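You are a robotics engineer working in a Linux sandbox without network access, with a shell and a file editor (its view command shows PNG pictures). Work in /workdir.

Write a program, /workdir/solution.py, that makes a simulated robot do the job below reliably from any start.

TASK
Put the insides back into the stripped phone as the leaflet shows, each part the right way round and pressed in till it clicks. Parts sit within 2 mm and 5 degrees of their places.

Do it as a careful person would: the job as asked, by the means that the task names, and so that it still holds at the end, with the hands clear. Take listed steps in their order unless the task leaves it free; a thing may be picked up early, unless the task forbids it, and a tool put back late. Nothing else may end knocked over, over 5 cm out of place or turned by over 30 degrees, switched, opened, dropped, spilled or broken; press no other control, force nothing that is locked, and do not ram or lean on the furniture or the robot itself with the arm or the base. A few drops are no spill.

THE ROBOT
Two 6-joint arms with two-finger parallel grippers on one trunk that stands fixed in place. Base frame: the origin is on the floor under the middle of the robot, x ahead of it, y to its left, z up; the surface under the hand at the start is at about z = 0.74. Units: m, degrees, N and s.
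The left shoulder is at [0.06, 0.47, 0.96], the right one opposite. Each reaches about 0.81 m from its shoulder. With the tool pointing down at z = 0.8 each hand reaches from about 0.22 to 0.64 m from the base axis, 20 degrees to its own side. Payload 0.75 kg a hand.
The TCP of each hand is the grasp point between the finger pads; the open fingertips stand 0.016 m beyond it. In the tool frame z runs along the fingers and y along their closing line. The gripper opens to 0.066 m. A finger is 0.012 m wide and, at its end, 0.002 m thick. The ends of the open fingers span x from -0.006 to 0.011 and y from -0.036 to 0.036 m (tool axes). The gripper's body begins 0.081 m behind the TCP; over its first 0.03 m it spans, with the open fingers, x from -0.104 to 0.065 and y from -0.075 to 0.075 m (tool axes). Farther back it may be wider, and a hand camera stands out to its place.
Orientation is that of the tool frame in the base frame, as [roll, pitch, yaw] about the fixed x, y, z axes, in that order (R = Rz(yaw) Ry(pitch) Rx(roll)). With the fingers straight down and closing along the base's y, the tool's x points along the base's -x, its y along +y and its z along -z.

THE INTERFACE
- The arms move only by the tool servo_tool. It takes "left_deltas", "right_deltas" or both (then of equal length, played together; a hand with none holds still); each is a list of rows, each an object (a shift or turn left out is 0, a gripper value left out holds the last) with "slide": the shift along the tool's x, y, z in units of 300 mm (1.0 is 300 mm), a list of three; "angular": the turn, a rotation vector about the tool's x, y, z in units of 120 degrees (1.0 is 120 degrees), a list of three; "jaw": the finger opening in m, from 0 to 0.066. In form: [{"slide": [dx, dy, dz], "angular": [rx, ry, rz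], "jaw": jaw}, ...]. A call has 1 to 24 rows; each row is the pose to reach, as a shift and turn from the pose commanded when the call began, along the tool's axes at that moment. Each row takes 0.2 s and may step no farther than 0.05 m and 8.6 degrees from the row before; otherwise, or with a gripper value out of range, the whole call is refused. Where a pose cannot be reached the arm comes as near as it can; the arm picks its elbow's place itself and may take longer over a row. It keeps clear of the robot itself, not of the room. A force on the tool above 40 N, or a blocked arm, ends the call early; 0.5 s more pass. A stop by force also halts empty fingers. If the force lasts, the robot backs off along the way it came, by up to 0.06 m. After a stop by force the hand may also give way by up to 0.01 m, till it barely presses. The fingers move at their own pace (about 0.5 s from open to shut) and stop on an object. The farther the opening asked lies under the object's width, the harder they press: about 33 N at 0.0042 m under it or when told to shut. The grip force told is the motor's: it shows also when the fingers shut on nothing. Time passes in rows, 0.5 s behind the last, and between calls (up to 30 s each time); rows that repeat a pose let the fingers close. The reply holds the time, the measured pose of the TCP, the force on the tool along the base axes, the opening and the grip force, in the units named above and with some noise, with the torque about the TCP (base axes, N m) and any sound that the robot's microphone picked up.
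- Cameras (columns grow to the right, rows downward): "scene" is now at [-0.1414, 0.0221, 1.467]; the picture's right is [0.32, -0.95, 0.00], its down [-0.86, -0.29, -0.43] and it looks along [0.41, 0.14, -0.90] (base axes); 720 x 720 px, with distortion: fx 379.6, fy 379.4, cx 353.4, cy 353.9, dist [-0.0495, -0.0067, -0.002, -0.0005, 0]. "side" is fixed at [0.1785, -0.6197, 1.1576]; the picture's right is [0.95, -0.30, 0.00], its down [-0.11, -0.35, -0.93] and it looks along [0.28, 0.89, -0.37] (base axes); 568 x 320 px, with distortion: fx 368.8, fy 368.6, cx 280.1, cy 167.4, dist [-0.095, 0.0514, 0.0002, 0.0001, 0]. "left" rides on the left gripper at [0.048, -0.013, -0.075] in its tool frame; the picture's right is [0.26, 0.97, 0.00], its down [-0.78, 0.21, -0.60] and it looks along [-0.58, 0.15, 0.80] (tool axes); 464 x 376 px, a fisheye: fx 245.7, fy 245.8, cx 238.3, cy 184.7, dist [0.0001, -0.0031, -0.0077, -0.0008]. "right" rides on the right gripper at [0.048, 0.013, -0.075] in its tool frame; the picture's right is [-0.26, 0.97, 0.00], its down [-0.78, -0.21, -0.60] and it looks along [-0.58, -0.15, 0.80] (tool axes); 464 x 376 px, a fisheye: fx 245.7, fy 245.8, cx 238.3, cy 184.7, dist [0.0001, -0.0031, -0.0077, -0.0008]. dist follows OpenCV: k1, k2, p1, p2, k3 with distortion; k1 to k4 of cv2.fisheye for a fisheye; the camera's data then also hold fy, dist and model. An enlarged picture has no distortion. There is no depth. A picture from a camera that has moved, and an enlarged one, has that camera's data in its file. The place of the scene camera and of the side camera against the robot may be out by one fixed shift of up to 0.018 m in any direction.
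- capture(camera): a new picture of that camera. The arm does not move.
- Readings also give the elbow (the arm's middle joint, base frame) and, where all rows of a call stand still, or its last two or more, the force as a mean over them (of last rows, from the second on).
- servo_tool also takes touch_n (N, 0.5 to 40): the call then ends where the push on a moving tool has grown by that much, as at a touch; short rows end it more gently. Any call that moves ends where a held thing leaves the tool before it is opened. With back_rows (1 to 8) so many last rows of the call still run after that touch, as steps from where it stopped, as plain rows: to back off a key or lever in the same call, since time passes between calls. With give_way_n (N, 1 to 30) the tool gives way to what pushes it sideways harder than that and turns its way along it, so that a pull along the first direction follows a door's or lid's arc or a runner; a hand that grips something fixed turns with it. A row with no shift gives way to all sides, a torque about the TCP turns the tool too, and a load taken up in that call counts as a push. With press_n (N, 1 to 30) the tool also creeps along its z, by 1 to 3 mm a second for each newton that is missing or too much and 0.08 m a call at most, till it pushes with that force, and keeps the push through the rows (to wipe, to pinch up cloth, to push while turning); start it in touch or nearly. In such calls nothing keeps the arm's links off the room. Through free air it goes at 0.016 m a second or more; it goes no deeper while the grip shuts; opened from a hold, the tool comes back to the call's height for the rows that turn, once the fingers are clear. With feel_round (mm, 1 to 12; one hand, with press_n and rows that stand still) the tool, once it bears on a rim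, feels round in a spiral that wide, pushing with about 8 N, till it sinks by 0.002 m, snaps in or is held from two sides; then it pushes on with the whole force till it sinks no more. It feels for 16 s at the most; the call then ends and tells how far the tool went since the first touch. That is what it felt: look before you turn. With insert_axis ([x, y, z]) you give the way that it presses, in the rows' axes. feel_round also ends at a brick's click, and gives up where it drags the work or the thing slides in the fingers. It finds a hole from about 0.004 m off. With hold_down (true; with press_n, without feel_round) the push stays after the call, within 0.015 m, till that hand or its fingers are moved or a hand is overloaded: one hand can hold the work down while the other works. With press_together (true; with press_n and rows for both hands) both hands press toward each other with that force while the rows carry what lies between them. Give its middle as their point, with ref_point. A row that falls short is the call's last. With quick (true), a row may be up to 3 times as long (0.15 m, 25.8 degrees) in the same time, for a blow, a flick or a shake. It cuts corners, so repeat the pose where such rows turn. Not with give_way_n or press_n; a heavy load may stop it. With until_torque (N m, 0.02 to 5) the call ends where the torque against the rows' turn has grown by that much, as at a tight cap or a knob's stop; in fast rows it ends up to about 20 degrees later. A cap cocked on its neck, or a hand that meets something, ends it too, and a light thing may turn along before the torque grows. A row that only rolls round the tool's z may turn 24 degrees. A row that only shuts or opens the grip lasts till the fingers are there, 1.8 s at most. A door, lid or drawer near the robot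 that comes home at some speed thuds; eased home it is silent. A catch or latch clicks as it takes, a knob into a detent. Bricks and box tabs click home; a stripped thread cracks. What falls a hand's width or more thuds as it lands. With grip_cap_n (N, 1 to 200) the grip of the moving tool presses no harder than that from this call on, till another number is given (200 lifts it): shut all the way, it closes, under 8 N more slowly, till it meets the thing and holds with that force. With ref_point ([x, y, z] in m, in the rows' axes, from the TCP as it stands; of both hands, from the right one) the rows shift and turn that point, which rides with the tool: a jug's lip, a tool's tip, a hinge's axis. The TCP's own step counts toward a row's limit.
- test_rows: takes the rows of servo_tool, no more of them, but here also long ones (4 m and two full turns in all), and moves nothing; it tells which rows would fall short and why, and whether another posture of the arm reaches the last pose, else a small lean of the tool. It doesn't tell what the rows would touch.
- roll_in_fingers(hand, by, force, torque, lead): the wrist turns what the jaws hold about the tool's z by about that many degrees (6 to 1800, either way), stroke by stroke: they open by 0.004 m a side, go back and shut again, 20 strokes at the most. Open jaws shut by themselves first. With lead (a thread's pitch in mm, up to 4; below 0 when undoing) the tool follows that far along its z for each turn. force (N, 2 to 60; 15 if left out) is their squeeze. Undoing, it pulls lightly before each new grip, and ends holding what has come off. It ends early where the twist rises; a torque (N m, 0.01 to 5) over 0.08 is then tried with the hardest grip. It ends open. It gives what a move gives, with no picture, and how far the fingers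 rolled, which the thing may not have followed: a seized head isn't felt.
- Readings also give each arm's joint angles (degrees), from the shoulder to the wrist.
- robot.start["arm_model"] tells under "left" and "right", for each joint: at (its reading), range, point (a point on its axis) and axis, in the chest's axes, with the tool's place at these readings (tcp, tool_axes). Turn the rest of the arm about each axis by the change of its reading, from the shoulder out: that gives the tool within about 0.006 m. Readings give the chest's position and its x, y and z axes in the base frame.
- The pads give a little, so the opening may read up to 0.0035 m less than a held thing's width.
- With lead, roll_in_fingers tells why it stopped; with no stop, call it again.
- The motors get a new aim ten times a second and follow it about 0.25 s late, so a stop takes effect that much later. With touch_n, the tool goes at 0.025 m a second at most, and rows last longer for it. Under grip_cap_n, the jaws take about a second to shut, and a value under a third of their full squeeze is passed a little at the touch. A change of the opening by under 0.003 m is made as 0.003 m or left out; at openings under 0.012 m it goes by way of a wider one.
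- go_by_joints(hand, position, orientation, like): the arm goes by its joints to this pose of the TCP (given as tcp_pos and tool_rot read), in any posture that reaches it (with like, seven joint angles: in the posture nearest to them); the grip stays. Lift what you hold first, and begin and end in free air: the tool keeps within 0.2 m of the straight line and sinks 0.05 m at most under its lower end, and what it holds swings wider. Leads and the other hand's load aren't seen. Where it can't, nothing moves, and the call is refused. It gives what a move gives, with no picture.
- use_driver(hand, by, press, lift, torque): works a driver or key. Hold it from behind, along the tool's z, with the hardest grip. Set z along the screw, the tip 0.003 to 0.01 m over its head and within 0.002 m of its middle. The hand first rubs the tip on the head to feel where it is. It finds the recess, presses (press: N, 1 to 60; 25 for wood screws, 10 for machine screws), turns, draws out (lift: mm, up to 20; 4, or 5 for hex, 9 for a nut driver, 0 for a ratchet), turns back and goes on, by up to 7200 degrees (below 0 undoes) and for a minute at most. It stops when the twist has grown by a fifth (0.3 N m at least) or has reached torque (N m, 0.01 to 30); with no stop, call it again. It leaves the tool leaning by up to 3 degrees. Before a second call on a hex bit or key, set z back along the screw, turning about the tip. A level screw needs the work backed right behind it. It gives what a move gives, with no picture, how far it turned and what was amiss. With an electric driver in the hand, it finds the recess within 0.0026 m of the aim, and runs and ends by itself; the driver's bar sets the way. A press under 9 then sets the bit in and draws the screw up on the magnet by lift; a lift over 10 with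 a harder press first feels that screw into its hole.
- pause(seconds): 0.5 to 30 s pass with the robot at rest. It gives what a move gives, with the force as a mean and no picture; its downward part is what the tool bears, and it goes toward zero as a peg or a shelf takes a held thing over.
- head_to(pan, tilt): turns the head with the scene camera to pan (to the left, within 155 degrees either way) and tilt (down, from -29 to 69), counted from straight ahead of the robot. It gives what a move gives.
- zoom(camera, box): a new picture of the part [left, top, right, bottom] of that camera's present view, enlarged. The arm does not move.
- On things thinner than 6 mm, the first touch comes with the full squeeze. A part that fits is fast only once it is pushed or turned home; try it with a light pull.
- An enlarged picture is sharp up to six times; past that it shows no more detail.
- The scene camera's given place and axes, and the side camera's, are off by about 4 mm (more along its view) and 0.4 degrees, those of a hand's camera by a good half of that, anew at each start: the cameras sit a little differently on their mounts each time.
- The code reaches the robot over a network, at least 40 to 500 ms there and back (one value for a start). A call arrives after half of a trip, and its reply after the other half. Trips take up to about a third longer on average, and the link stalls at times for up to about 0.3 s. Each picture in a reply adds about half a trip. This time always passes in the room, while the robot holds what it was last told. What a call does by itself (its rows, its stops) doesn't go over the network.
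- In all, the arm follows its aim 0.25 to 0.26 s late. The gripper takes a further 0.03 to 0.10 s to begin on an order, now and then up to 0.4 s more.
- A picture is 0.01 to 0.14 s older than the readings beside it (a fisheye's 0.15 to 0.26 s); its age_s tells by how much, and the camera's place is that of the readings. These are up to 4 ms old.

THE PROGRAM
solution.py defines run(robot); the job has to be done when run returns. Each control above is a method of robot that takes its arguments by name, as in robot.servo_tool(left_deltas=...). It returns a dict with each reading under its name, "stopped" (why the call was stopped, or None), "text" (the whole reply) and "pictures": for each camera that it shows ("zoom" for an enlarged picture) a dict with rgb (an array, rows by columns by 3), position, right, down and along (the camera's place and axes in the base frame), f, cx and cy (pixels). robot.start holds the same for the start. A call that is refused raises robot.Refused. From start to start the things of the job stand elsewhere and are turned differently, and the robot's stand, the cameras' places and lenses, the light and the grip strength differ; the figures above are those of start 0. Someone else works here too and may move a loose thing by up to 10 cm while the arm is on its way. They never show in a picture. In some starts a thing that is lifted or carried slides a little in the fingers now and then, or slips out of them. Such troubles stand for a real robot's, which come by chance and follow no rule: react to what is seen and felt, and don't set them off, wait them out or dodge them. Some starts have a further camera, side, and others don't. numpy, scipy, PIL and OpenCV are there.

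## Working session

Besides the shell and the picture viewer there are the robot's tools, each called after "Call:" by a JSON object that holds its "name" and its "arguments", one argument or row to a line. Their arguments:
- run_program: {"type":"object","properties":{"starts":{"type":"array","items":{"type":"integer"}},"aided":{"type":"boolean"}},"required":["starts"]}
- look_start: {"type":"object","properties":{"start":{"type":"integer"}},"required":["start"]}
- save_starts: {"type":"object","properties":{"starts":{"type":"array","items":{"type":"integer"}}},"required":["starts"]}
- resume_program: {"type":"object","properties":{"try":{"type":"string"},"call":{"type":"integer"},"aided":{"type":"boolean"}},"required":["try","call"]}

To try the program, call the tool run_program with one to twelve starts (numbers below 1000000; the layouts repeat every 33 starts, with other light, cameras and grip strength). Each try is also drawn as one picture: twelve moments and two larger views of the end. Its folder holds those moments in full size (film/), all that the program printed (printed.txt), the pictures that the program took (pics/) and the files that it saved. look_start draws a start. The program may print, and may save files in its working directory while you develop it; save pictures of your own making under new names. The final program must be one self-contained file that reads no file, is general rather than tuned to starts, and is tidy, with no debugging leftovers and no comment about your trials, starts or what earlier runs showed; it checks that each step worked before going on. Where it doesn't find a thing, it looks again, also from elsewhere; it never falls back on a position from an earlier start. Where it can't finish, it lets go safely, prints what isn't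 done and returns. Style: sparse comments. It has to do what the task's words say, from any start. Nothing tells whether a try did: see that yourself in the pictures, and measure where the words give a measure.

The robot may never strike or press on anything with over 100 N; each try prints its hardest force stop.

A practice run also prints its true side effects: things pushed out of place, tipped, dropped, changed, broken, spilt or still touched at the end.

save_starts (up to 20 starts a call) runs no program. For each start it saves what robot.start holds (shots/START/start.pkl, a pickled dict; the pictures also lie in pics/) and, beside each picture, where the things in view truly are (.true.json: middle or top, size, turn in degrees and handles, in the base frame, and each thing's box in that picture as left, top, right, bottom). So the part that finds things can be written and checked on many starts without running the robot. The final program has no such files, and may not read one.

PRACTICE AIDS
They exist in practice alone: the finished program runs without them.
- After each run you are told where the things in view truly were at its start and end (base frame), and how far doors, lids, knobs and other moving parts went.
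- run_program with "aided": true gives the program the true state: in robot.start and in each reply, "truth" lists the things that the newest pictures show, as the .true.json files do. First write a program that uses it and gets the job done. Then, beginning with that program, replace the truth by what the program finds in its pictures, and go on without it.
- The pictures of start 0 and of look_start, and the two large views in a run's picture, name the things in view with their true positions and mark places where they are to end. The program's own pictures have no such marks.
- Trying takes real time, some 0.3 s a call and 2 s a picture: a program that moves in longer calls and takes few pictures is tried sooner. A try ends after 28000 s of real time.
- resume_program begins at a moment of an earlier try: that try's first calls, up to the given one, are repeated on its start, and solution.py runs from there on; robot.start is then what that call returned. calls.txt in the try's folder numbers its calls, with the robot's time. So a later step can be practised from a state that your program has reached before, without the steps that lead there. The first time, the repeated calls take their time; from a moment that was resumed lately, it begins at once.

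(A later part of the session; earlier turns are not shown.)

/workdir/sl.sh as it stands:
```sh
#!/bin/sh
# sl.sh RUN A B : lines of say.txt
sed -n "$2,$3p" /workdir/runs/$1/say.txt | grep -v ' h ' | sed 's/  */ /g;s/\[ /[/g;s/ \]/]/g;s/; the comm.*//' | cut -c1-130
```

```bash
cd /workdir && cat src/a_geom.py src/d_arm.py src/e_hand.py
```

```text
"""Refits the thirteen parts of a stripped phone in the leaflet's order.

Lengths are in mm and poses are 4 x 4 matrices.  The arms' readings are too coarse for the pockets,
so every grasp and every placing is aimed by fitting edge models to enlarged hand-camera pictures.
"""
import itertools
from contextlib import suppress

import cv2
import numpy as np
from scipy.spatial.transform import Rotation

inv = np.linalg.inv
norm = np.linalg.norm


def pose(p=(0, 0, 0), R=None):
    T = np.eye(4)
    T[:3, 3] = p
    if R is not None:
        T[:3, :3] = R
    return T


def rot(v):
    return cv2.Rodrigues(np.array(v, float))[0]


def rotvec(R):
    return Rotation.from_matrix(R[:3, :3]).as_rotvec()


def flat(x=0.0, y=0.0, z=0.0, yaw=0.0):
    return pose((x, y, z), rot((0, 0, np.radians(yaw))))


def yaw_of(T):
    return np.degrees(np.arctan2(T[1, 0] - T[0, 1], T[0, 0] + T[1, 1]))


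def tilt_of(T):
    return np.degrees(np.arccos(np.clip(T[2, 2], -1, 1)))


def apply(T, P):
    return np.asarray(P, float) @ T[:3, :3].T + T[:3, 3]


def twist(T):
    return np.r_[T[:3, 3], rotvec(T)]


def untwist(d):
    return pose(d[:3], rot(d[3:]))


def miss(T, U, point=(0, 0, 0)):
    """The shift of a point and the turn, in degrees, that lead from pose U to pose T."""
    return np.r_[apply(T, point) - apply(U, point), np.degrees(rotvec(T @ inv(U)))]


def levelled(T, z=None):
    return flat(*T[:2, 3], T[2, 3] if z is None else z, yaw_of(T))


def near(T, U, distance, angle):
    return norm((T - U)[:2, 3]) < distance and norm(miss(T, U)[3:]) < angle


def wrap(angle):
    return (angle + 180) % 360 - 180


def corners(w, h, z=0.0):
    return np.array([(a * w / 2, b * h / 2, z) for a, b in ((-1, -1), (1, -1), (1, 1), (-1, 1))])


TIP = pose((4, 0, 16), np.diag([-1.0, 1, -1]))
JOINTS = [0, 1, 3, 4, 5, 6]
BAND = np.radians([0.15, 0.85, 0.25, 0.13, 0.17, 0.18])
MARGIN = np.radians([1.5, 0.3, 1.5, 1.5, 1.5, 1.5])
STIFFNESS = 1000 * np.array([250, 220, 330, 80, 125, 40])  # N mm per radian


class Setback(Exception):
    """A step didn't work."""


def turn(axis, u, v):
    return np.arctan2(axis @ np.cross(u, v), u @ v - (axis @ u) * (axis @ v))


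class Chain:
    """An arm's kinematics, out to the tip frame: between the fingertips, z up the fingers, y across."""

    def __init__(self, model, chest):
        self.at, self.range = np.radians(model["at"])[JOINTS], np.radians(model["range"])[JOINTS]
        self.point = apply(chest, 1000 * np.array(model["point"])[JOINTS])
        self.axis = np.array(model["axis"])[JOINTS] @ chest[:3, :3].T
        self.axis /= norm(self.axis, axis=1, keepdims=True)
        axes = Rotation.from_matrix(np.transpose(model["tool_axes"])).as_matrix()
        self.home = chest @ pose(1000 * np.array(model["tcp"]), axes) @ TIP
        self.shoulder, self.wrist = self.point[1], apply(inv(self.home), self.point[4])
        self.length = norm(self.point[2] - self.shoulder) + norm(self.point[4] - self.point[2])

    def links(self, q):
        T, axes, points = np.eye(4), [], []
        for axis, point, angle in zip(self.axis, self.point, q - self.at):
            axes.append(T[:3, :3] @ axis)
            points.append(apply(T, point))
            R = rot(axis * angle)
            T = T @ pose(point - R @ point, R)
        return T @ self.home, np.array(axes), np.array(points)

    def solve(self, T, offsets=0.0):
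        """Joint angles for a tip pose, or None where it is out of reach."""
        a, upper, fore = self.axis, self.point[2] - self.shoulder, self.point[4] - self.point[2]
        w = apply(T, self.wrist) - self.shoulder
        bend = (w @ w - upper @ upper - fore @ fore) / (2 * norm(upper) * norm(fore))
        if abs(bend) > 0.975:
            return None
        d = np.zeros(6)
        d[0] = turn(a[0], upper + fore, w)
        d[2] = np.arccos(bend) - turn(a[2], upper, fore)
        d[1] = turn(a[1], upper + rot(a[2] * d[2]) @ fore, rot(-a[0] * d[0]) @ w)
        R = (rot(a[0] * d[0]) @ rot(a[1] * d[1]) @ rot(a[2] * d[2])).T @ T[:3, :3] @ self.home[:3, :3].T
        d[4] = np.arccos(np.clip(a[3] @ R @ a[5], -1, 1)) - turn(a[4], a[3], a[5])
        d[3] = turn(a[3], rot(a[4] * d[4]) @ a[5], R @ a[5])
        d[5] = turn(a[5], a[4], (rot(a[3] * d[3]) @ rot(a[4] * d[4])).T @ R @ a[4])
        q = np.radians(wrap(np.degrees(self.at + d - offsets)))
        return q if np.all((q > self.range[:, 0] + MARGIN) & (q < self.range[:, 1] - MARGIN)) else None


class Arm(Chain):
    """Drives the readings to a pose, allowing for the band within which each joint sticks."""

    def __init__(self, robot, hand):
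        start = robot.start
        super().__init__(start["arm_model"][hand],
                         pose(1000 * np.array(start["chest position"]), np.transpose(start["chest axes"])))
        self.robot, self.hand = robot, hand
        self.sag, self.band = np.radians([0, 1.2, 0.25, 0, 0.05, 0]), BAND
        self.extra, self.clicks = np.zeros(6), 0
        self.read(start)
        self.aim = self.q - self.sag

    def read(self, reply):
        def value(name):
            return np.array(reply[f"{self.hand}_{name}"], float)

        self.reply, self.angles, self.force = reply, value("joint angles"), value("ft_force")
        self.clicks += any(line.startswith("heard") and ("snap" in line or "click" in line)
                           for line in reply.get("text", "").splitlines())
        self.still = False
        self.width, self.squeeze = 1000 * value("gripper_width"), value("gripper_force")
        tcp = pose(1000 * value("tcp_pos"), Rotation.from_euler("xyz", value("tool_rot"), degrees=True).as_matrix())
        q = np.radians(self.angles[JOINTS])
        T, axes, points = self.links(q)
        T = T @ inv(TIP)
        J = np.vstack([np.cross(axes, T[:3, 3] - points).T, np.degrees(axes.T), np.degrees(np.eye(6))])
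        off = np.r_[(tcp - T)[:3, 3], np.degrees(rotvec(tcp @ inv(T))), np.zeros(6)]
        self.q = q + np.linalg.lstsq(J, off, rcond=None)[0]
        self.tip = self.links(self.q)[0]

    def command(self, aim, wanted):
        T, before = self.links(aim)[0] @ inv(TIP), self.q
        like = self.angles.copy()
        like[JOINTS] = np.degrees(aim)
        try:
            self.read(self.robot.go_by_joints(
                hand=self.hand, position=(T[:3, 3] / 1000).tolist(), like=like.tolist(),
                orientation=Rotation.from_matrix(T[:3, :3]).as_euler("xyz", degrees=True).round(4).tolist()))
        except self.robot.Refused as refusal:
            raise Setback(str(refusal)) from refusal
        if self.reply["stopped"]:
            self.aim = self.q
            raise Setback(self.reply["stopped"])
        self.aim, moved, way = aim, self.q - before, np.sign(wanted)
        slid = moved * way > np.radians([0.015, 0.08, 0.06, 0.06, 0.06, 0.08])
        self.extra = np.where(slid, 0, np.clip(self.extra * way, 0, 0.007) + 0.3 * BAND) * way
        if np.abs(moved).max() < 0.1:
            off = (self.q - aim - self.sag + way * self.band) * slid
            self.sag += 0.08 * off
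            self.band = np.clip(self.band - 0.08 * way * off, 0.5 * BAND, 2 * BAND)

    def step(self, change):
        """Moves the joints by `change`, holding the idle ones in the middle of their bands."""
        way, centred = np.sign(change), self.q + change - self.sag
        aim = centred + way * (self.band + np.maximum(self.extra * way, 0))
        if not change[1::2].any():
            # A command that keeps the last one's orientation lands with much less scatter.
            keep = self.links(self.aim)[0]
            if np.any(np.abs(self.turned(centred, keep) - centred) > np.radians([1, 0.35, 1, 0.12, 1, 0.2])):
                keep = self.links(centred)[0]
            aim = self.turned(aim, keep)
        self.command(aim, change)

    def turned(self, q, T):
        q = q.copy()
        for _ in range(3):
            now, axes, _ = self.links(q)
            q[1::2] += np.linalg.solve(axes[1::2].T, rotvec(T @ inv(now)))
        return q

    def nudge(self, T, within, point=(0, 0, 0)):
        """One step toward T by the joints that are worth unsticking for it."""
        _, axes, points = self.links(self.q)
        J = np.vstack([np.cross(axes, apply(self.tip, point) - points).T, np.degrees(axes.T)]) / np.c_[within]
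        error = miss(T, self.tip, point) / within
        best, lowest = None, np.inf
        for code in range(1, 64):
            free = (code >> np.arange(6)) & 1 > 0
            change = np.zeros(6)
            change[free] = np.linalg.lstsq(J[:, free], error, rcond=None)[0]
            left = np.abs(J @ change - error)
            cost = 0.3 * left @ left + 30 * max(left.max() - 0.85, 0) + 0.1 * free.sum() + free[1::2].any() + free[1]
            if cost < lowest:
                best, lowest = change, cost
        self.step(best)
CLEAR = 34.0
PALM = np.array([(x, y, z) for x, half, z in ((108, 30, 97), (30, 75, 85), (-60, 75, 80)) for y in (-half, 0, half)])


def spread(*groups):
    """A covariance from groups of deviations, each three lengths and then angles."""
    return np.diag(np.concatenate([np.r_[group[:3], np.radians(group[3:])] for group in groups]) ** 2)


# The readings' errors: the phone's pose, the six joints' zeros and the tip's pose; and their share that varies.
DOUBT = spread([12, 12, 12, 0.3, 0.3, 1] + 6 * [2], [2, 2, 2, 0.5, 0.5, 0.5])
PLAY = spread([0] * 6 + [0.05, 0.05, 0.05, 0.2, 0.05, 0.2], [0.4, 0.4, 0.4, 0.2, 0.2, 0.1])


def camera_pose(picture):
    axes = np.c_[picture["right"], picture["down"], picture["along"]]
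    return pose(1000 * np.array(picture["position"]), Rotation.from_matrix(axes).as_matrix())


class Hand(Arm):
    """An arm with its camera, commanded in the phone's frame; sightings correct its readings."""

    def __init__(self, robot, hand):
        super().__init__(robot, hand)
        self.lens = robot.start["pictures"][hand]
        self.mount, self.calibrated = inv(self.tip) @ camera_pose(self.lens), False
        self.frame, self.local, self.errors, self.doubt = np.eye(4), np.eye(4), np.zeros(18), DOUBT
        self.load = np.zeros((1, 3))

    def placed(self, q, errors):
        return untwist(errors[:6]) @ inv(self.frame) @ self.links(q + errors[6:12])[0] @ untwist(errors[12:]) @ self.local

    def joints(self, T):
        errors = self.errors
        return self.solve(self.frame @ inv(untwist(errors[:6])) @ T @ inv(untwist(errors[12:]) @ self.local), errors[6:12])

    @property
    def place(self):
        return self.placed(self.q, self.errors)

    @property
    def camera(self):
        return self.place @ self.mount

    @property
    def holding(self):
        return self.width > 3 and self.squeeze > 4

    def slopes(self, W):
        """How a landmark at W seems to shift with each of the errors."""
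        back = inv(self.place) @ W
        return 1e4 * np.array([twist(inv(W) @ self.placed(self.q, self.errors + d) @ back) for d in 1e-4 * np.eye(18)]).T

    def learn(self, W, seen, noise):
        """A Kalman update from a landmark at W; gives False where the sighting isn't credible."""
        J, off = self.slopes(W), twist(inv(seen) @ W)
        weight = inv(J @ (self.doubt + PLAY) @ J.T + noise)
        self.surprise = off @ weight @ off
        if off @ weight @ off > 60:
            return False
        self.errors = self.errors + self.doubt @ J.T @ weight @ off
        self.local = untwist((PLAY @ J.T @ weight @ off)[12:])
        self.doubt = self.doubt - self.doubt @ J.T @ weight @ J @ self.doubt + 0.1 * PLAY
        return True

    def correct(self, T):
        self.local = self.local @ inv(self.place) @ T

    def outward(self, point):
        out = (point - apply(inv(self.frame), self.shoulder)) * (1, 1, 0)
        return out / norm(out)

    def attainable(self, T, point=(0, 0, 0), spare=0.0, leans=range(55), sideways=False):
        """T, leant about a point of the tool as far as the arm needs, with that lean and the joints."""
        centre = apply(T, point)
        out = self.outward(centre)
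        axis = np.cross(T[:3, 1] * np.sign(T[:3, 1] @ out) if sideways else out, (0, 0, 1))
        excess = norm(apply(self.frame @ T, self.wrist) - self.shoulder) - self.length
        for lean in (lean for lean in leans if 6 * lean + 10 > excess):
            U = pose(centre, rot(np.radians(lean) * axis)) @ pose(-centre) @ T
            q = self.joints(pose(spare * out) @ U)
            if q is not None:
                return U, lean, q
        raise Setback("out of reach")

    def lifted(self, T, height=CLEAR):
        """T, raised till the hand and its load are clear of everything."""
        points = apply(T, np.vstack([PALM, self.load, np.zeros(3)]))
        deck = DECK[2] + 15 - self.frame[2, 3]
        floor = np.where(apply(self.frame, points)[:, 0] < DECK[0] / 2 + 15, max(deck, height), height)
        return flat(z=max(np.max(floor - points[:, 2]), 0)) @ T

    def overlooking(self, point, side, lean):
        """A pose from which the camera looks down on a point."""
        x, y, _ = -self.outward(point)
        T = flat(*point, np.degrees(np.arctan2(y, x)) + side) @ flat(-25, 0, 75)
        return self.attainable(T, (25, 0, -75), 15, range(lean, 55, 3))[0]

    def go(self, T, within=3.0):
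        T, _, q = self.attainable(T)
        for _ in range(4):
            if np.abs(miss(T, self.place)).max() < within:
                break
            self.step(q - self.q)

    def settle(self, T, within, point=(0, 0, 0)):
        """Creeps to T and leaves the joints slack there; tells whether something in the way bears the hand."""
        T, stalls, slack, clicks = self.links(self.attainable(T, point)[2])[0], 0, False, self.clicks
        for left in range(48, 0, -1):
            error = miss(T, self.tip, point)
            there = np.all(np.abs(error) < np.multiply(within, 1 + 0.2 * slack))
            if not there and stalls <= 3 and left > 2 and self.clicks == clicks:
                self.nudge(T, np.array(within), point)
                high = miss(T, self.tip, point)[2] < min(error[2] + 0.15, -within[2])
                stalls, slack = stalls + 1 if high and self.extra[1] > 0 else 0, False
            elif not slack:
                self.step(np.zeros(6))
                slack = True
            else:
                self.rest()
        return stalls > 3

    def rise(self, height=CLEAR):
        T = self.lifted(self.place, height)
        if T[2, 3] > self.place[2, 3] + 4:
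            self.step(np.radians([0, -0.05, 0, 0, 0, 0]))
            self.go(T)

    def sweep(self, goal):
        """Goes by the joints, in short legs that keep over everything."""
        legs = 1 + int(np.max(np.abs(goal - self.q) / (0.4, 0.25, 0.35, 0.5, 0.4, 1.1)))
        for q in np.linspace(self.q, goal, legs + 1)[1:-1]:
            T = self.placed(q, self.errors)
            q[1] -= (self.lifted(T, CLEAR + 6) - T)[2, 3] / norm(((self.frame @ T)[:3, 3] - self.shoulder)[:2])
            self.step(q - self.q)
        self.step(goal - self.q)

    def travel(self, T):
        self.rise()
        self.local = np.eye(4)
        T, _, goal = self.attainable(self.lifted(self.attainable(self.lifted(T))[0]))
        self.sweep(goal)
        self.go(T)

    def rest(self):
        if not self.still:
            self.read(self.robot.pause(seconds=0.5))
            self.still = True

    def jaw(self, opening, squeeze=15):
        rows = [{"jaw": float(np.clip(opening, 0, 66)) / 1000}] * (1 if opening > self.width else 2)
        self.read(self.robot.servo_tool(**{f"{self.hand}_deltas": rows}, grip_cap_n=squeeze))

    def let_go(self, opening):
        self.jaw(opening)
        self.load = np.zeros((1, 3))

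    def view(self, points):
        """An enlarged picture round points given in the camera's frame."""
        r = np.hypot(points[:, 0], points[:, 1]) + 1e-9
        uv = points[:, :2] * (np.arctan2(r, points[:, 2]) / r)[:, None] * self.lens["f"]
        uv += self.lens["cx"], self.lens["cy"]
        low = np.clip(uv.min(0), (30, 0), (390, 290))
        high = np.clip(uv.max(0), low + 36, (440, 340))
        return View(self.robot.zoom(camera=self.hand, box=[int(a) for a in (*low, *high)])["pictures"]["zoom"])

    def look(self, points):
        """A view of points in the phone's frame, with the fingers masked."""
        self.rest()
        view = self.view(apply(inv(self.camera), points))
        for side in (-1, 1):
            hull = np.vstack([finger(side, self.width, up) for up in (0, 65)])
            view.cover(apply(inv(self.mount), hull), 2 + 0.003 * view.f)
        return view

    def calibrate(self, stations):
        """Finds the camera's place against the fingertips from their outlines, before several backgrounds."""
        T, views, widths = inv(self.mount), [], []
        around = np.vstack([corners(20, 18, -6), corners(20, 26, 24)])
        for station in stations:
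            self.travel(station)
            self.rest()
            views += [self.view(apply(T @ flat(0, side * self.width / 2), around)) for side in (-1, 1)]
            widths.append(self.width)
        fit = max((Fit(views, finger_edges(np.mean(widths)), T @ flat(x, y, z), 3, (5, 5, 5, 0.1, 0.1, 0.1))
                   for x in (-2, 2) for y in (-2, 2) for z in (-6, -1, 4)), key=lambda fit: fit.quality)
        if fit.quality < 0.5:
            raise Setback("the fingertips aren't to be seen")
        self.mount = inv(fit.T)
        return fit.quality

    def feel(self, depth=20):
        """Sinks till something bears the hand."""
        T, stalls = self.place, 0
        while stalls < 2 and self.place[2, 3] > T[2, 3] - depth:
            z = self.place[2, 3]
            self.step(self.attainable(flat(z=z - 1.5 - T[2, 3]) @ T)[2] - self.q)
            stalls = stalls + 1 if self.place[2, 3] > z - 0.3 else 0

    def touch(self, T, point):
        """Sets a point of the tool down at pose T; gives the aim that holds it there, and the aim's change per N."""
        self.settle(flat(z=1.7) @ T, (0.6, 0.6, 0.8, 1.5, 1.5, 3), point)
        self.step(self.attainable(flat(z=-0.5) @ T, point)[2] - self.q)
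        tip, axes, points = self.links(self.q)
        levers = np.cross(axes, apply(tip, point) - points) @ self.frame[:3, :3]
        return self.q - self.sag, levers / np.c_[STIFFNESS]

    def push(self, T, point):
        """Bears straight down, harder till it clicks."""
        clicks, (rest, give) = self.clicks, self.touch(T, point)
        for force in range(8, 40, 3):
            if self.clicks > clicks or norm(self.force) > 34:
                break
            self.command(rest - force * give[:, 2], np.zeros(6))
        self.command(rest - 4 * give[:, 2], np.zeros(6))

    def drag(self, T, point, shift):
        """Bears down lightly and draws what lies under the point along by `shift`."""
        clicks, (rest, give) = self.clicks, self.touch(T, point)
        spring = inv(give.T @ (give * np.c_[STIFFNESS]))[:2, :2]
        force = np.array([0, 0, self.band[1] / give[1, 2] - 3])
        self.command(rest + give @ force, np.zeros(6))
        goal = apply(self.place, point)[:2] + shift
        for _ in range(25):
            left = goal - apply(self.place, point)[:2]
            if left @ shift < 0.1 * norm(shift) or norm(force[:2]) > 16 or self.clicks > clicks:
                break
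            pull = spring @ left * min(0.8 / norm(left), 2)
            force[:2] += pull * min(1.2 / norm(pull), 1)
            self.command(rest + give @ force, np.zeros(6))
        self.command(self.q - self.sag, np.zeros(6))


class Head:
    """The scene camera."""

    def __init__(self, robot):
        self.robot, self.lens, self.frame = robot, robot.start["pictures"]["scene"], np.eye(4)

    @property
    def camera(self):
        return inv(self.frame) @ camera_pose(self.lens)

    def face(self, point):
        x, y, z = apply(self.frame, point) - camera_pose(self.lens)[:3, 3]
        self.robot.head_to(pan=float(np.degrees(np.arctan2(y, x))),
                           tilt=float(min(np.degrees(np.arctan2(-z, np.hypot(x, y))), 68)))
        self.lens = self.robot.capture(camera="scene")["pictures"]["scene"]

    def look(self, points):
        P = apply(inv(self.camera), points)
        uv = self.lens["f"] * P[:, :2] / P[:, 2:] + (self.lens["cx"], self.lens["cy"])
        size = np.array(np.shape(self.lens["rgb"])[1::-1])
        low = np.clip(uv.min(0), 0, size - 60)
        high = np.clip(uv.max(0), low + 50, size - 1)
        return View(self.robot.zoom(camera="scene", box=[int(a) for a in (*low, *high)])["pictures"]["zoom"])


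def sight(eye, model, W, radius, views=None, others=(), **options):
    """Looks for a thing within `radius` mm of the pose W; gives the best fit, with its pose and score."""
    views = views or [eye.look(apply(W, corners(*[1.5 * model.radius + 2 * radius + 8] * 2)))]
    back = inv(eye.camera)
    fit = model.find(views, back @ W, radius, others=[(other, back @ T) for other, T in others], **options)
    fit.pose = eye.camera @ fit.T
    return fit


def along_sight(eye, W, z):
    """W, moved along the line of sight to the height z."""
    ray = (W - eye.camera)[:3, 3]
    return pose(ray * (z - W[2, 3]) / ray[2]) @ W
```

```bash
cd /workdir && cat src/f_plan.py src/f_survey.py dev/dbg.py dev/x5.py; ./sl.sh 052_start78 80 180
```

```text
def body(name):
    """A part's width, length and the height of its sides."""
    slab = SHAPES[name][0]
    return slab[2], slab[3], max(slab[6], 1.5)


def height(name):
    return max(slab[6] for slab in SHAPES[name])


def seat(name):
    return flat(*PLACES[name], COVERS.get(name, FLOOR))


def block(name, W):
    return W, *body(name)[:2], W[2, 3] + height(name)


# What the hand must keep out of, as (pose, width, length, top); the last stands for all behind the mat.
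FIXTURES = [(flat(), 178, 100, RIBS), (flat(), 190, 112, -0.5), (flat(), 244, 26, -13), (flat(), 3000, 3000, MAT),
            *[(flat(0, 35.7 * side), 152, 2.6, RIM) for side in (-1, 1)],
            *[(flat(75 * side), 2.1, 74, RIM) for side in (-1, 1)], (flat(0, 650), 3000, 1000, 300)]


def overlap(points, obstacles, margin):
    """How far points have to be raised to clear the obstacles; negative where there is room under them."""
    depth = -np.inf
    for T, w, h, top in obstacles:
        local = np.abs((points - T[:3, 3]) @ T[:3, :3])
        inside = (local[:, 0] < w / 2 + margin) & (local[:, 1] < h / 2 + margin)
        if inside.any():
            depth = max(depth, top - points[inside, 2].min())
    return depth


def hand_overlap(T, span, gap, obstacles):
    """The same for a hand at T whose fingers open by `gap` from `span`."""
    up, along, across = np.meshgrid([0, 1, 2, 4, 7, 12, 20, 30], np.linspace(0, 1, 7), np.linspace(0, 1, 4))
    inner, outer = span / 2 + 0.1 * up, (span + gap) / 2 + 1.6 + 0.47 * up
    points = np.stack([-5 - 0.19 * up + along * (10 + 0.54 * up), inner + across * (outer - inner), up], -1)
    fingers = np.vstack([points.reshape(-1, 3) * (1, side, 1) for side in (-1, 1)])
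    return max(overlap(apply(T, fingers), obstacles, 0.3), overlap(apply(T, PALM), obstacles, 15) + 4)


class Grasp:
    """A way to hold a part; it leans away from the hand's camera, about the line of closing."""

    def __init__(self, name, yaw, lean, share):
        w, h, self.top = body(name)
        self.name, self.yaw, self.lean = name, yaw, lean
        self.span, length = (h, w) if yaw % 180 == 0 else (w, h)
        self.offset = share * np.clip(length / 2 - 6, 0, 26)
        self.level = self.top - (3.2 if name in COVERS else 2.4) - max(lean - 20, 0) / 40
        self.cost = (max(lean - 10, 0) / 20) ** 2 + abs(lean - 10) / 100 + (self.offset / 20) ** 2
        corner = (self.offset + max(5 - lean / 6, 1), 0, 0)
        self.low = flat(yaw=yaw) @ pose(corner, rot((0, np.radians(lean), 0))) @ flat(-5)


SKEWS = (0, 2, 4, 6, 8, 10, 13, 16, 20, 25, 30)


def strain(q):
    """A cost for postures in which the arm is hard to steer: elbow or wrist nearly straight, roll at its end."""
    return (max(0.85 - q[2], 0) / 0.35) ** 2 + 4 * max(0.45 - abs(q[4]), 0) + 5 * (abs(q[5]) > 2.85)


class Move:
    """One hand's carrying of a part from `start` to `goal`, with a cost for how awkward it is."""

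    def __init__(self, hand, grasp, start, goal, obstacles):
        self.hand, self.grasp, self.target = hand, grasp, goal
        taking, skew, first = hand.attainable(start @ grasp.low, spare=4, leans=SKEWS, sideways=True)
        uneven = grasp.span * np.sin(np.radians(skew))
        low = flat(z=-uneven / 2) @ inv(start) @ taking
        giving, tilt, last = hand.attainable(goal @ low, inv(low)[:3, 3], 4, SKEWS, sideways=True)
        self.goal = giving @ inv(low)
        self.cost = (grasp.cost + (skew + tilt) * (0.1 + grasp.span / 100) + strain(first) + strain(last)
                     + 0.5 * (abs(first[5] - last[5]) > 3.3))
        wanted = hand_overlap(goal @ low, grasp.span, LET_GO, obstacles) + HEADROOM
        options = []
        for gap in (min(10, 66 - grasp.span), 5, 2.5):
            lowest = hand_overlap(start @ low, grasp.span - 2.4, gap + 2.4, obstacles)
            level = max(min(max(wanted, 0.3), grasp.level), lowest + 0.1)
            cost = (10 - gap) / 10 + max(level - grasp.level, 0) ** 2 + 20 * (level > grasp.top - 0.8)
            fall = (0.1 if goal[2, 3] > 0 else 0.02) * max(wanted - level, 0) ** 2
            options.append((cost + fall, gap, level, level < lowest + 0.7))
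        cost, self.gap, level, self.grounded = min(options)
        self.cost += cost + (level > grasp.level) * grasp.span / 40
        self.T = flat(z=level) @ low
        self.skew, self.tilt, self.elbows, self.level = skew, tilt, np.degrees([first[2], last[2]]), level


def best_move(hands, name, start, goal, obstacles, limit, failed=()):
    """The cheapest move that costs less than `limit`, or None."""
    best = None
    grasps = [Grasp(name, *way) for way in itertools.product((0, 90, 180, 270), range(0, 51, 5), (0, 0.5, 1))]
    for grasp, hand in itertools.product(sorted(grasps, key=lambda grasp: grasp.cost), hands):
        if grasp.span < 60 and grasp.cost < limit:
            with suppress(Setback):
                move = Move(hand, grasp, start, goal, obstacles)
                move.cost += failed.count((hand, grasp.yaw))
                if move.cost < limit:
                    best, limit = move, move.cost
    return best
SPOTS = [flat(x, y, MAT) for x, y in ((25, -105), (0, -150), (50, -150), (-40, -100), (80, -100))]
TILES = list(itertools.product(range(-300, 301, 150), (-150, 0, 150)))


class Bench:
    """What lies where, in the phone's frame."""

    def __init__(self, robot):
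        self.head = Head(robot)
        self.hands = [Hand(robot, "left"), Hand(robot, "right")]
        self.rests, self.loose, self.seated, self.pedestals = {}, {}, {}, {}

    def park(self, hand):
        spot = flat(320, hand.shoulder[1], hand.shoulder[2] + 20)
        if norm((spot - hand.tip)[:3, 3]) > 30:
            hand.rise(CLEAR + 40)
            hand.sweep(hand.solve(spot))

    def find_phone(self):
        for x, y in ((480, 60), (480, -200), (480, 320), (700, 60)):
            guess = flat(x, y, 760)
            self.head.face(guess[:3, 3])
            rough = levelled(sight(self.head, PHONE, guess, 220, turn=90).pose)
            view = self.head.look(apply(rough, corners(240, 160)))
            fit = max((sight(self.head, PHONE, rough @ flat(yaw=yaw), 3, [view]) for yaw in (0, 180)), key=score)
            if fit.score > 0.45:
                for eye in (self.head, *self.hands):
                    eye.frame = levelled(fit.pose)
                return
        raise Setback("the phone isn't to be seen")

    def survey(self):
        """Finds the rests, and the parts that lie squarely on them."""
        for hand in self.hands:
            self.park(hand)
        wide, found = self.head.look(corners(760, 420, PLATE)), []
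        for rest, size in zip(RESTS, REST_SIZES):
            rough = sight(self.head, rest, flat(z=PLATE), 340, [wide], turn=90, slack=(1, 0.1)).pose
            view = self.head.look(apply(rough, corners(*np.add(size, 20))))
            fit = sight(self.head, rest, rough, 3, [view], slack=(3, 0.1))
            if fit.score > 0.5:
                self.rests[rest] = levelled(fit.pose, PLATE)
                found += [(sight(self.head, PARTS[name], fit.pose @ flat(z=PEDESTAL - PLATE), size[1] / 2 - 20, [view],
                                 turn=(0, 90, 180, 270), slack=(0.1, 0.1), count=6), name, rest)
                          for name in PLACES if name not in self.seated]
        taken = {}
        for fit, name, rest in sorted(found, key=lambda entry: -entry[0].score):
            if fit.score > 0.5 and name not in taken and not any(near(fit.pose, T, 12, 360) for T in taken.values()):
                taken[name] = levelled(fit.pose, PEDESTAL)
                self.pedestals.setdefault(name, (rest, inv(self.rests[rest]) @ taken[name]))
        self.loose.update(taken)

    def stands(self):
        return {name: self.rests[rest] @ T for name, (rest, T) in self.pedestals.items()}

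    def obstacles(self, name):
        deck = inv(self.head.frame) @ flat(z=DECK[2])
        return [*FIXTURES, (deck, *DECK[:2], deck[2, 3]),
                *[(self.rests[rest], *size, PLATE) for rest, size in zip(RESTS, REST_SIZES) if rest in self.rests],
                *[(W, *np.multiply(body(other)[:2], 0.65), PEDESTAL) for other, W in self.stands().items()],
                *[block(other, W) for other, W in {**self.loose, **self.seated}.items() if other != name]]

    def ground(self, name, W, margin=0):
        """The height of the highest thing under a part at W."""
        points = np.mgrid[-6:7, -6:7, :1].reshape(3, -1).T / 12 * body(name)
        return overlap(apply(levelled(W, 0), points), self.obstacles(name), margin)

    def others(self, name=None):
        return [(PARTS[other], W) for other, W in self.seated.items() if other != name]

    def route(self, name, failed=()):
        """The best next move: to the part's seat, or to a spot where it can be taken anew, by either hand."""
        start, obstacles = self.loose[name], self.obstacles(name)
        goal = flat(z=DROP) @ seat(name)
        best = best_move(self.hands, name, start, goal, obstacles, 100, failed)
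        cost = best.cost if best else 100
        stands = [W for other, W in self.stands().items() if other in self.seated and min(body(other)[:2]) > 12]
        for spot, yaw in itertools.product((stands if name in COVERS else []) + SPOTS, range(0, 360, 45)):
            spot = levelled(spot) @ flat(yaw=yaw)
            if cost < 2.8 or self.ground(name, spot, 10) > spot[2, 3] + 0.5:
                continue
            second = best_move(self.hands, name, spot, goal, obstacles, cost - 2.3)
            first = second and best_move(self.hands, name, start, flat(z=1.5) @ spot, obstacles,
                                         cost - second.cost - 2.3, failed)
            if first:
                best, cost = first, first.cost + second.cost + 2
                first.then = second
        if not best:
            raise Setback("no hand can carry it")
        return best
import pickle,time
np.set_printoptions(precision=2,suppress=True,linewidth=200)
LOG=[];NPIC=[0];T0=time.time()
def save(): pickle.dump(LOG,open('log.pkl','wb'));pickle.dump(CMD,open('cmd.pkl','wb'))
def tw(T): return twist(T)*[1,1,1,57.3,57.3,57.3]
NAMES={**{id(m):n for n,m in PARTS.items()},id(PHONE):'phone',id(FRAME):'frame',id(RESTS[0]):'long',id(RESTS[1]):'short'}
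def say(*a): LINES.append(' '.join(str(x) for x in a));open('say.txt','a').write(LINES[-1]+'\n')
LINES=[]
_vi=View.__init__
def vi(self,p):
    _vi(self,p);NPIC[0]+=1;self.n=NPIC[0];cv2.imwrite(f'v{self.n:03d}.png',self.rgb[...,::-1])
View.__init__=vi
_sight=sight
def sight(eye,model,W,radius,views=None,others=(),**o):
    views=views or [eye.look(apply(W, corners(*[1.5 * model.radius + 2 * radius + 8] * 2)))]
    fit=_sight(eye,model,W,radius,views,others,**o);U,s=fit.pose,fit.score;back=inv(eye.camera);n=NAMES.get(id(model),'?')
    for view in views: LOG.append(dict(n=view.n,first=views[0].n,name=n,f=view.f,c=view.centre,T=back@U,W=W,U=U,score=s,cam=eye.camera,eye=getattr(eye,'hand','head'),tip=getattr(eye,'tip',None),mount=getattr(eye,'mount',None),w=getattr(eye,'width',0),radius=radius,o=o,others=[(NAMES.get(id(m)),back@T) for m,T in others]))
    d=tw(inv(W)@U)
    if hasattr(eye,'place') and model.radius>60: d[:3]=apply(U@inv(W),eye.place[:3,3])-eye.place[:3,3]
    say(f'    v{views[0].n} {LOG[-1]["eye"][0]} {n[:6]} r{radius:.0f} s{s:.2f}',d)
    return fit
NCALL=[0];CALLS=[0]
def wrapm(cls,n,before=None,after=None):
    f=getattr(cls,n)
    def g(self,*a,**k):
        if before: before(self,*a)
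        r=f(self,*a,**k)
        if after: after(self,r,*a)
        return r
    setattr(cls,n,g)
def _rd(self,r,reply):
    NCALL[0]+=1
    x=[l for l in reply.get('text','').split('\n') if l.startswith('heard')]
    if x or reply.get('stopped'): say('  !! call',CALLS[0],'t',reply['t'],x,(reply.get('stopped') or '')[:60],round(self.width,1))
wrapm(Arm,'read',after=_rd)
PUSH=[None]
def _cmd(self,r,aim,wanted):
    if PUSH[0] is not None and not wanted.any(): say('      F',self.force,'at',apply(self.place,PUSH[0][1])-apply(*PUSH[0]))
CMD=[]
wrapm(Arm,'command',lambda s,aim,w:CMD.append([s.hand,s.q,s.aim,aim,w,s.sag.copy(),s.band,s.extra]),lambda s,r,*a:(CMD[-1].append(s.q),_cmd(s,r,*a)))
wrapm(Hand,'push',lambda s,T,p:PUSH.__setitem__(0,(T,p)),lambda s,r,*a:PUSH.__setitem__(0,None))
N0=[0]
wrapm(Hand,'settle',lambda s,*a:N0.__setitem__(0,NCALL[0]),lambda s,r,T,w,p=(0,0,0):(NCALL[0]-N0[0]>25 or r) and say('   settle',NCALL[0]-N0[0],'borne'*int(r),miss(T,s.place,p)))
wrapm(Hand,'jaw',after=lambda s,r,o,*a:o==0 and s.width>2 and say('  grip',round(s.width,1),s.squeeze))
wrapm(Hand,'feel',after=lambda s,r,*a:say('  feel',s.place[:3,3]))
wrapm(Hand,'learn',after=lambda s,r,*a:(s.surprise>15 or not r) and say('  surprise',round(s.surprise)))
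wrapm(Hand,'calibrate',after=lambda s,r,*a:say('  calib',round(r,2),s.mount[:3,3]))
def ms(m): return f'{m.hand.hand[0]} yaw{m.grasp.yaw} lean{m.grasp.lean} sk{m.skew} ti{m.tilt} off{m.grasp.offset:.0f} h{m.level:.1f} gap{m.gap:.0f} {"G" if m.grounded else ""} cost{m.cost:.1f} to {m.target[:3,3].round()}'
wrapm(Job,'pick',lambda s,n,m:say('## PICK',n,ms(m),'call',CALLS[0],'real',round(time.time()-T0)),lambda s,r,n,m:say('  held',tw(s.move.T@s.held),'call',CALLS[0]))
wrapm(Job,'put',after=lambda s,r,n:say('  == released',tw(inv(s.move.target)@s.loose[n]),'call',CALLS[0]))
wrapm(Job,'press',lambda s,n:say('  PRESS'))
_print=print
def print(*a): say('>>>>',*a)
wrapm(Hand,'drag',lambda s,T,p,sh:(PUSH.__setitem__(0,(T,p)),say('  DRAG',sh)),lambda s,r,*a:PUSH.__setitem__(0,None))
_run=run
CALLS=[0]
class Counting:
    def __init__(s,r): s.r=r;s.start=r.start;s.Refused=r.Refused
    def __getattr__(s,n):
        def f(**k):
            CALLS[0]+=1;return getattr(s.r,n)(**k)
        return f
def run(robot):
    try: _run(Counting(robot))
    finally: save();_print(LINES[-1][:90],'setbacks',sum('>>>>' in l for l in LINES)-1,'real',round(time.time()-T0))
 v51 r phone r8 s0.92 [0.42 -0.18 0.78 0.02 0.18 -0.13]
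 v52 r chargi r2 s0.72 [-0.32 0.65 0.01 -0.37 0.3 0.08]
 v53 r frame r2 s0.93 [0.12 0.31 0.22 0.11 0.17 -0.24]
 v55 r chargi r2 s0.71 [0.05 0.01 0.01 0.12 -0.49 -0.03]
 v56 r frame r2 s0.92 [0.1 -0.18 0.07 0.02 -0.03 0.03]
 == released [0.15 -0.1 -1.5 0. 0. 0.06] call 254
 PRESS
 v58 r phone r7 s0.90 [0.06 -0.03 -0.04 -0.21 0.05 -0.01]
 v59 r frame r2 s0.94 [0.07 -0.24 0.21 0.24 0.12 -0.1]
 v61 r chargi r4 s0.60 [-0.13 0.32 0. 0.05 0.04 -1.11]
 F [-1.3 -1.6 -0.3] at [0.16 -0.09 1.27]
 !! call 274 t 345.9 ['heard: snap'] 0.0
 F [3.9 4.5 11.1] at [-0.19 -0.16 -0.99]
 F [-2.1 -2.3 4.2] at [0.1 -0.49 -0.79]
 v62 r frame r2 s0.97 [0.05 -0.2 -0.13 0.11 0.02 -0.03]
 v64 r chargi r4 s0.50 [-0.33 -0.19 -0. 0.05 -0.04 1.1]
 v65 r chargi r6 s0.59 [-0.51 -0.23 1.64 0.47 -1.6 1.12]
## PICK front camera l yaw0 lean10 sk0 ti0 off0 h1.0 gap10 cost0.0 to [-68. -22. 6.] call 295 real 256
 v66 l long r16 s0.93 [0.32 0.39 -0.14 0.08 0.03 0.24]
 v67 l front r12 s0.73 [0.94 -0.76 0.36 0.14 0.07 -0.]
 v68 l front r4 s0.69 [-0.14 -0.03 -0.36 0.17 -0. 0.06]
 v69 l front r2 s0.70 [0.05 0.07 0. 0.24 -0.03 0.03]
 v70 l front r2 s0.67 [0.18 -0.16 -0. 0.05 -0.01 0.08]
>>>> front camera: the grip missed
## PICK front camera l yaw180 lean10 sk0 ti0 off0 h0.9 gap10 cost0.0 to [-68. -22. 6.] call 331 real 278
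 v71 l long r16 s0.94 [0.21 0.48 0.12 -0.06 -0.07 0.1]
 v72 l front r12 s0.10 [-1.58 3.96 -14.18 -0.05 -0.02 -0.68]
 v73 l front r6 s0.12 [0.37 2.38 1.01 -2.09 9.96 -0.16]
 v74 l front r35 s0.19 [-30.95 2.88 9.78 5.95 0.02 -169.37]
 v75 l front r10 s0.13 [-3.21 -5.4 -17.47 0.77 9.75 -3.47]
 v75 l front r10 s0.12 [2.16 -3.67 -18.65 -3.5 -3.51 -0.07]
 v75 l front r10 s0.12 [-3.28 4.48 -18.12 5.96 10.09 2.67]
 v75 l front r10 s0.12 [-11.9 -4.2 -24.38 -3.04 0.96 1.35]
 v75 l front r10 s0.15 [-3.19 -11.18 -14.45 -8.31 8.22 -6.35]
 v75 l front r10 s0.11 [-2.3 2.45 2. -1.33 3.02 -0.72]
 v75 l front r10 s0.13 [-3.37 7.24 -16.57 -18.42 -5.75 -170.7]
 v75 l front r10 s0.11 [18.02 2.45 13.9 -5.35 -1.33 92.48]
>>>> front camera: it isn't where it was
 v95 l front r85 s0.31 [50.08 -66.81 25.04 9.72 1.31 9.71]
 v96 l front r85 s0.14 [-80.43 39.28 19.82 1.2 3.89 -24.14]
 v97 l front r85 s0.29 [41.37 33.86 -17.27 4.39 -22.74 28.91]
 v98 l front r85 s0.30 [-13.18 39.95 28.76 0.48 -10.73 2.01]
 v99 l front r85 s0.30 [53.56 37.04 1.73 32.61 0.22 -135.59]
 v100 l front r85 s0.24 [-79.33 23.13 20.07 11.29 6.92 175.33]
 v101 l front r85 s0.08 [-14.99 -17.86 -16.35 -4.91 -12.24 -6.61]
 v102 l front r85 s0.26 [-41.5 4.82 -14.83 -6.61 -6.41 -90.59]
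 v103 l front r85 s0.10 [32.74 -57.6 11.44 -0.77 3.75 -89.51]
 v104 l front r85 s0.27 [-75.3 50.96 19.41 1.06 8.22 -92.96]
 v105 r front r85 s0.29 [9.7 -41.5 18.06 -21.16 6.14 176.81]
 v106 r front r85 s0.12 [-39.13 -72.18 -0.02 13.08 -16.21 89.33]
 v107 r front r85 s0.25 [-74.8 64.51 -26.36 -5.36 13.67 -78.69]
 v108 r front r85 s0.17 [63.82 -13.37 24.66 -8.6 -26.13 -173.2]
 v109 r front r85 s0.14 [-43.72 89.88 -23.94 0.05 -0.75 -3.07]
 v110 r front r85 s0.09 [-1.98 -16.57 32.81 -2.28 -11.36 8.64]
>>>> front camera: no hand can carry it
>>>> front camera: no hand can carry it
>>>> front camera: no hand can carry it
>>>> front camera: no hand can carry it
>>>> front camera: no hand can carry it
```

```bash
cd /workdir && cat tmp/raw.py; ls runs/052_start78 | grep -v '^v' ; sed -n 312,334p runs/052_start78/calls.txt | cut -c1-260; cd tmp && python3 raw.py 052_start78:68,69,70,71,72,74
```

```text
from ov import *
ims=[]
for a in sys.argv[1:]:
    r,ns=a.split(':')
    for n in ns.split(','):
        im=(255*(cv2.imread(f'{rd(r)}/v{int(n):03d}.png')/255)**.7).astype(np.uint8);cv2.putText(im,f'{r} {n}',(4,14),0,.5,(0,255,255));ims.append(im)
grid(ims,min(4,len(ims)),340)
calls.txt
cmd.pkl
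film
film.png
log.pkl
pics
printed.txt
say.txt
solution.py
312 392.3 s go_by_joints
313 393.5 s go_by_joints
314 394.9 s pause
315 395.3 s zoom
316 396.0 s zoom
317 397.4 s go_by_joints
318 398.6 s go_by_joints
319 399.7 s go_by_joints
320 400.9 s go_by_joints
321 402.1 s go_by_joints
322 403.2 s go_by_joints
323 404.3 s go_by_joints
324 405.5 s go_by_joints
325 406.7 s go_by_joints
326 408.2 s pause
327 408.6 s zoom
328 411.0 s servo_tool
329 412.3 s servo_tool
330 413.5 s go_by_joints
331 414.7 s go_by_joints
332 416.5 s go_by_joints
333 418.3 s go_by_joints
334 420.1 s go_by_joints
```

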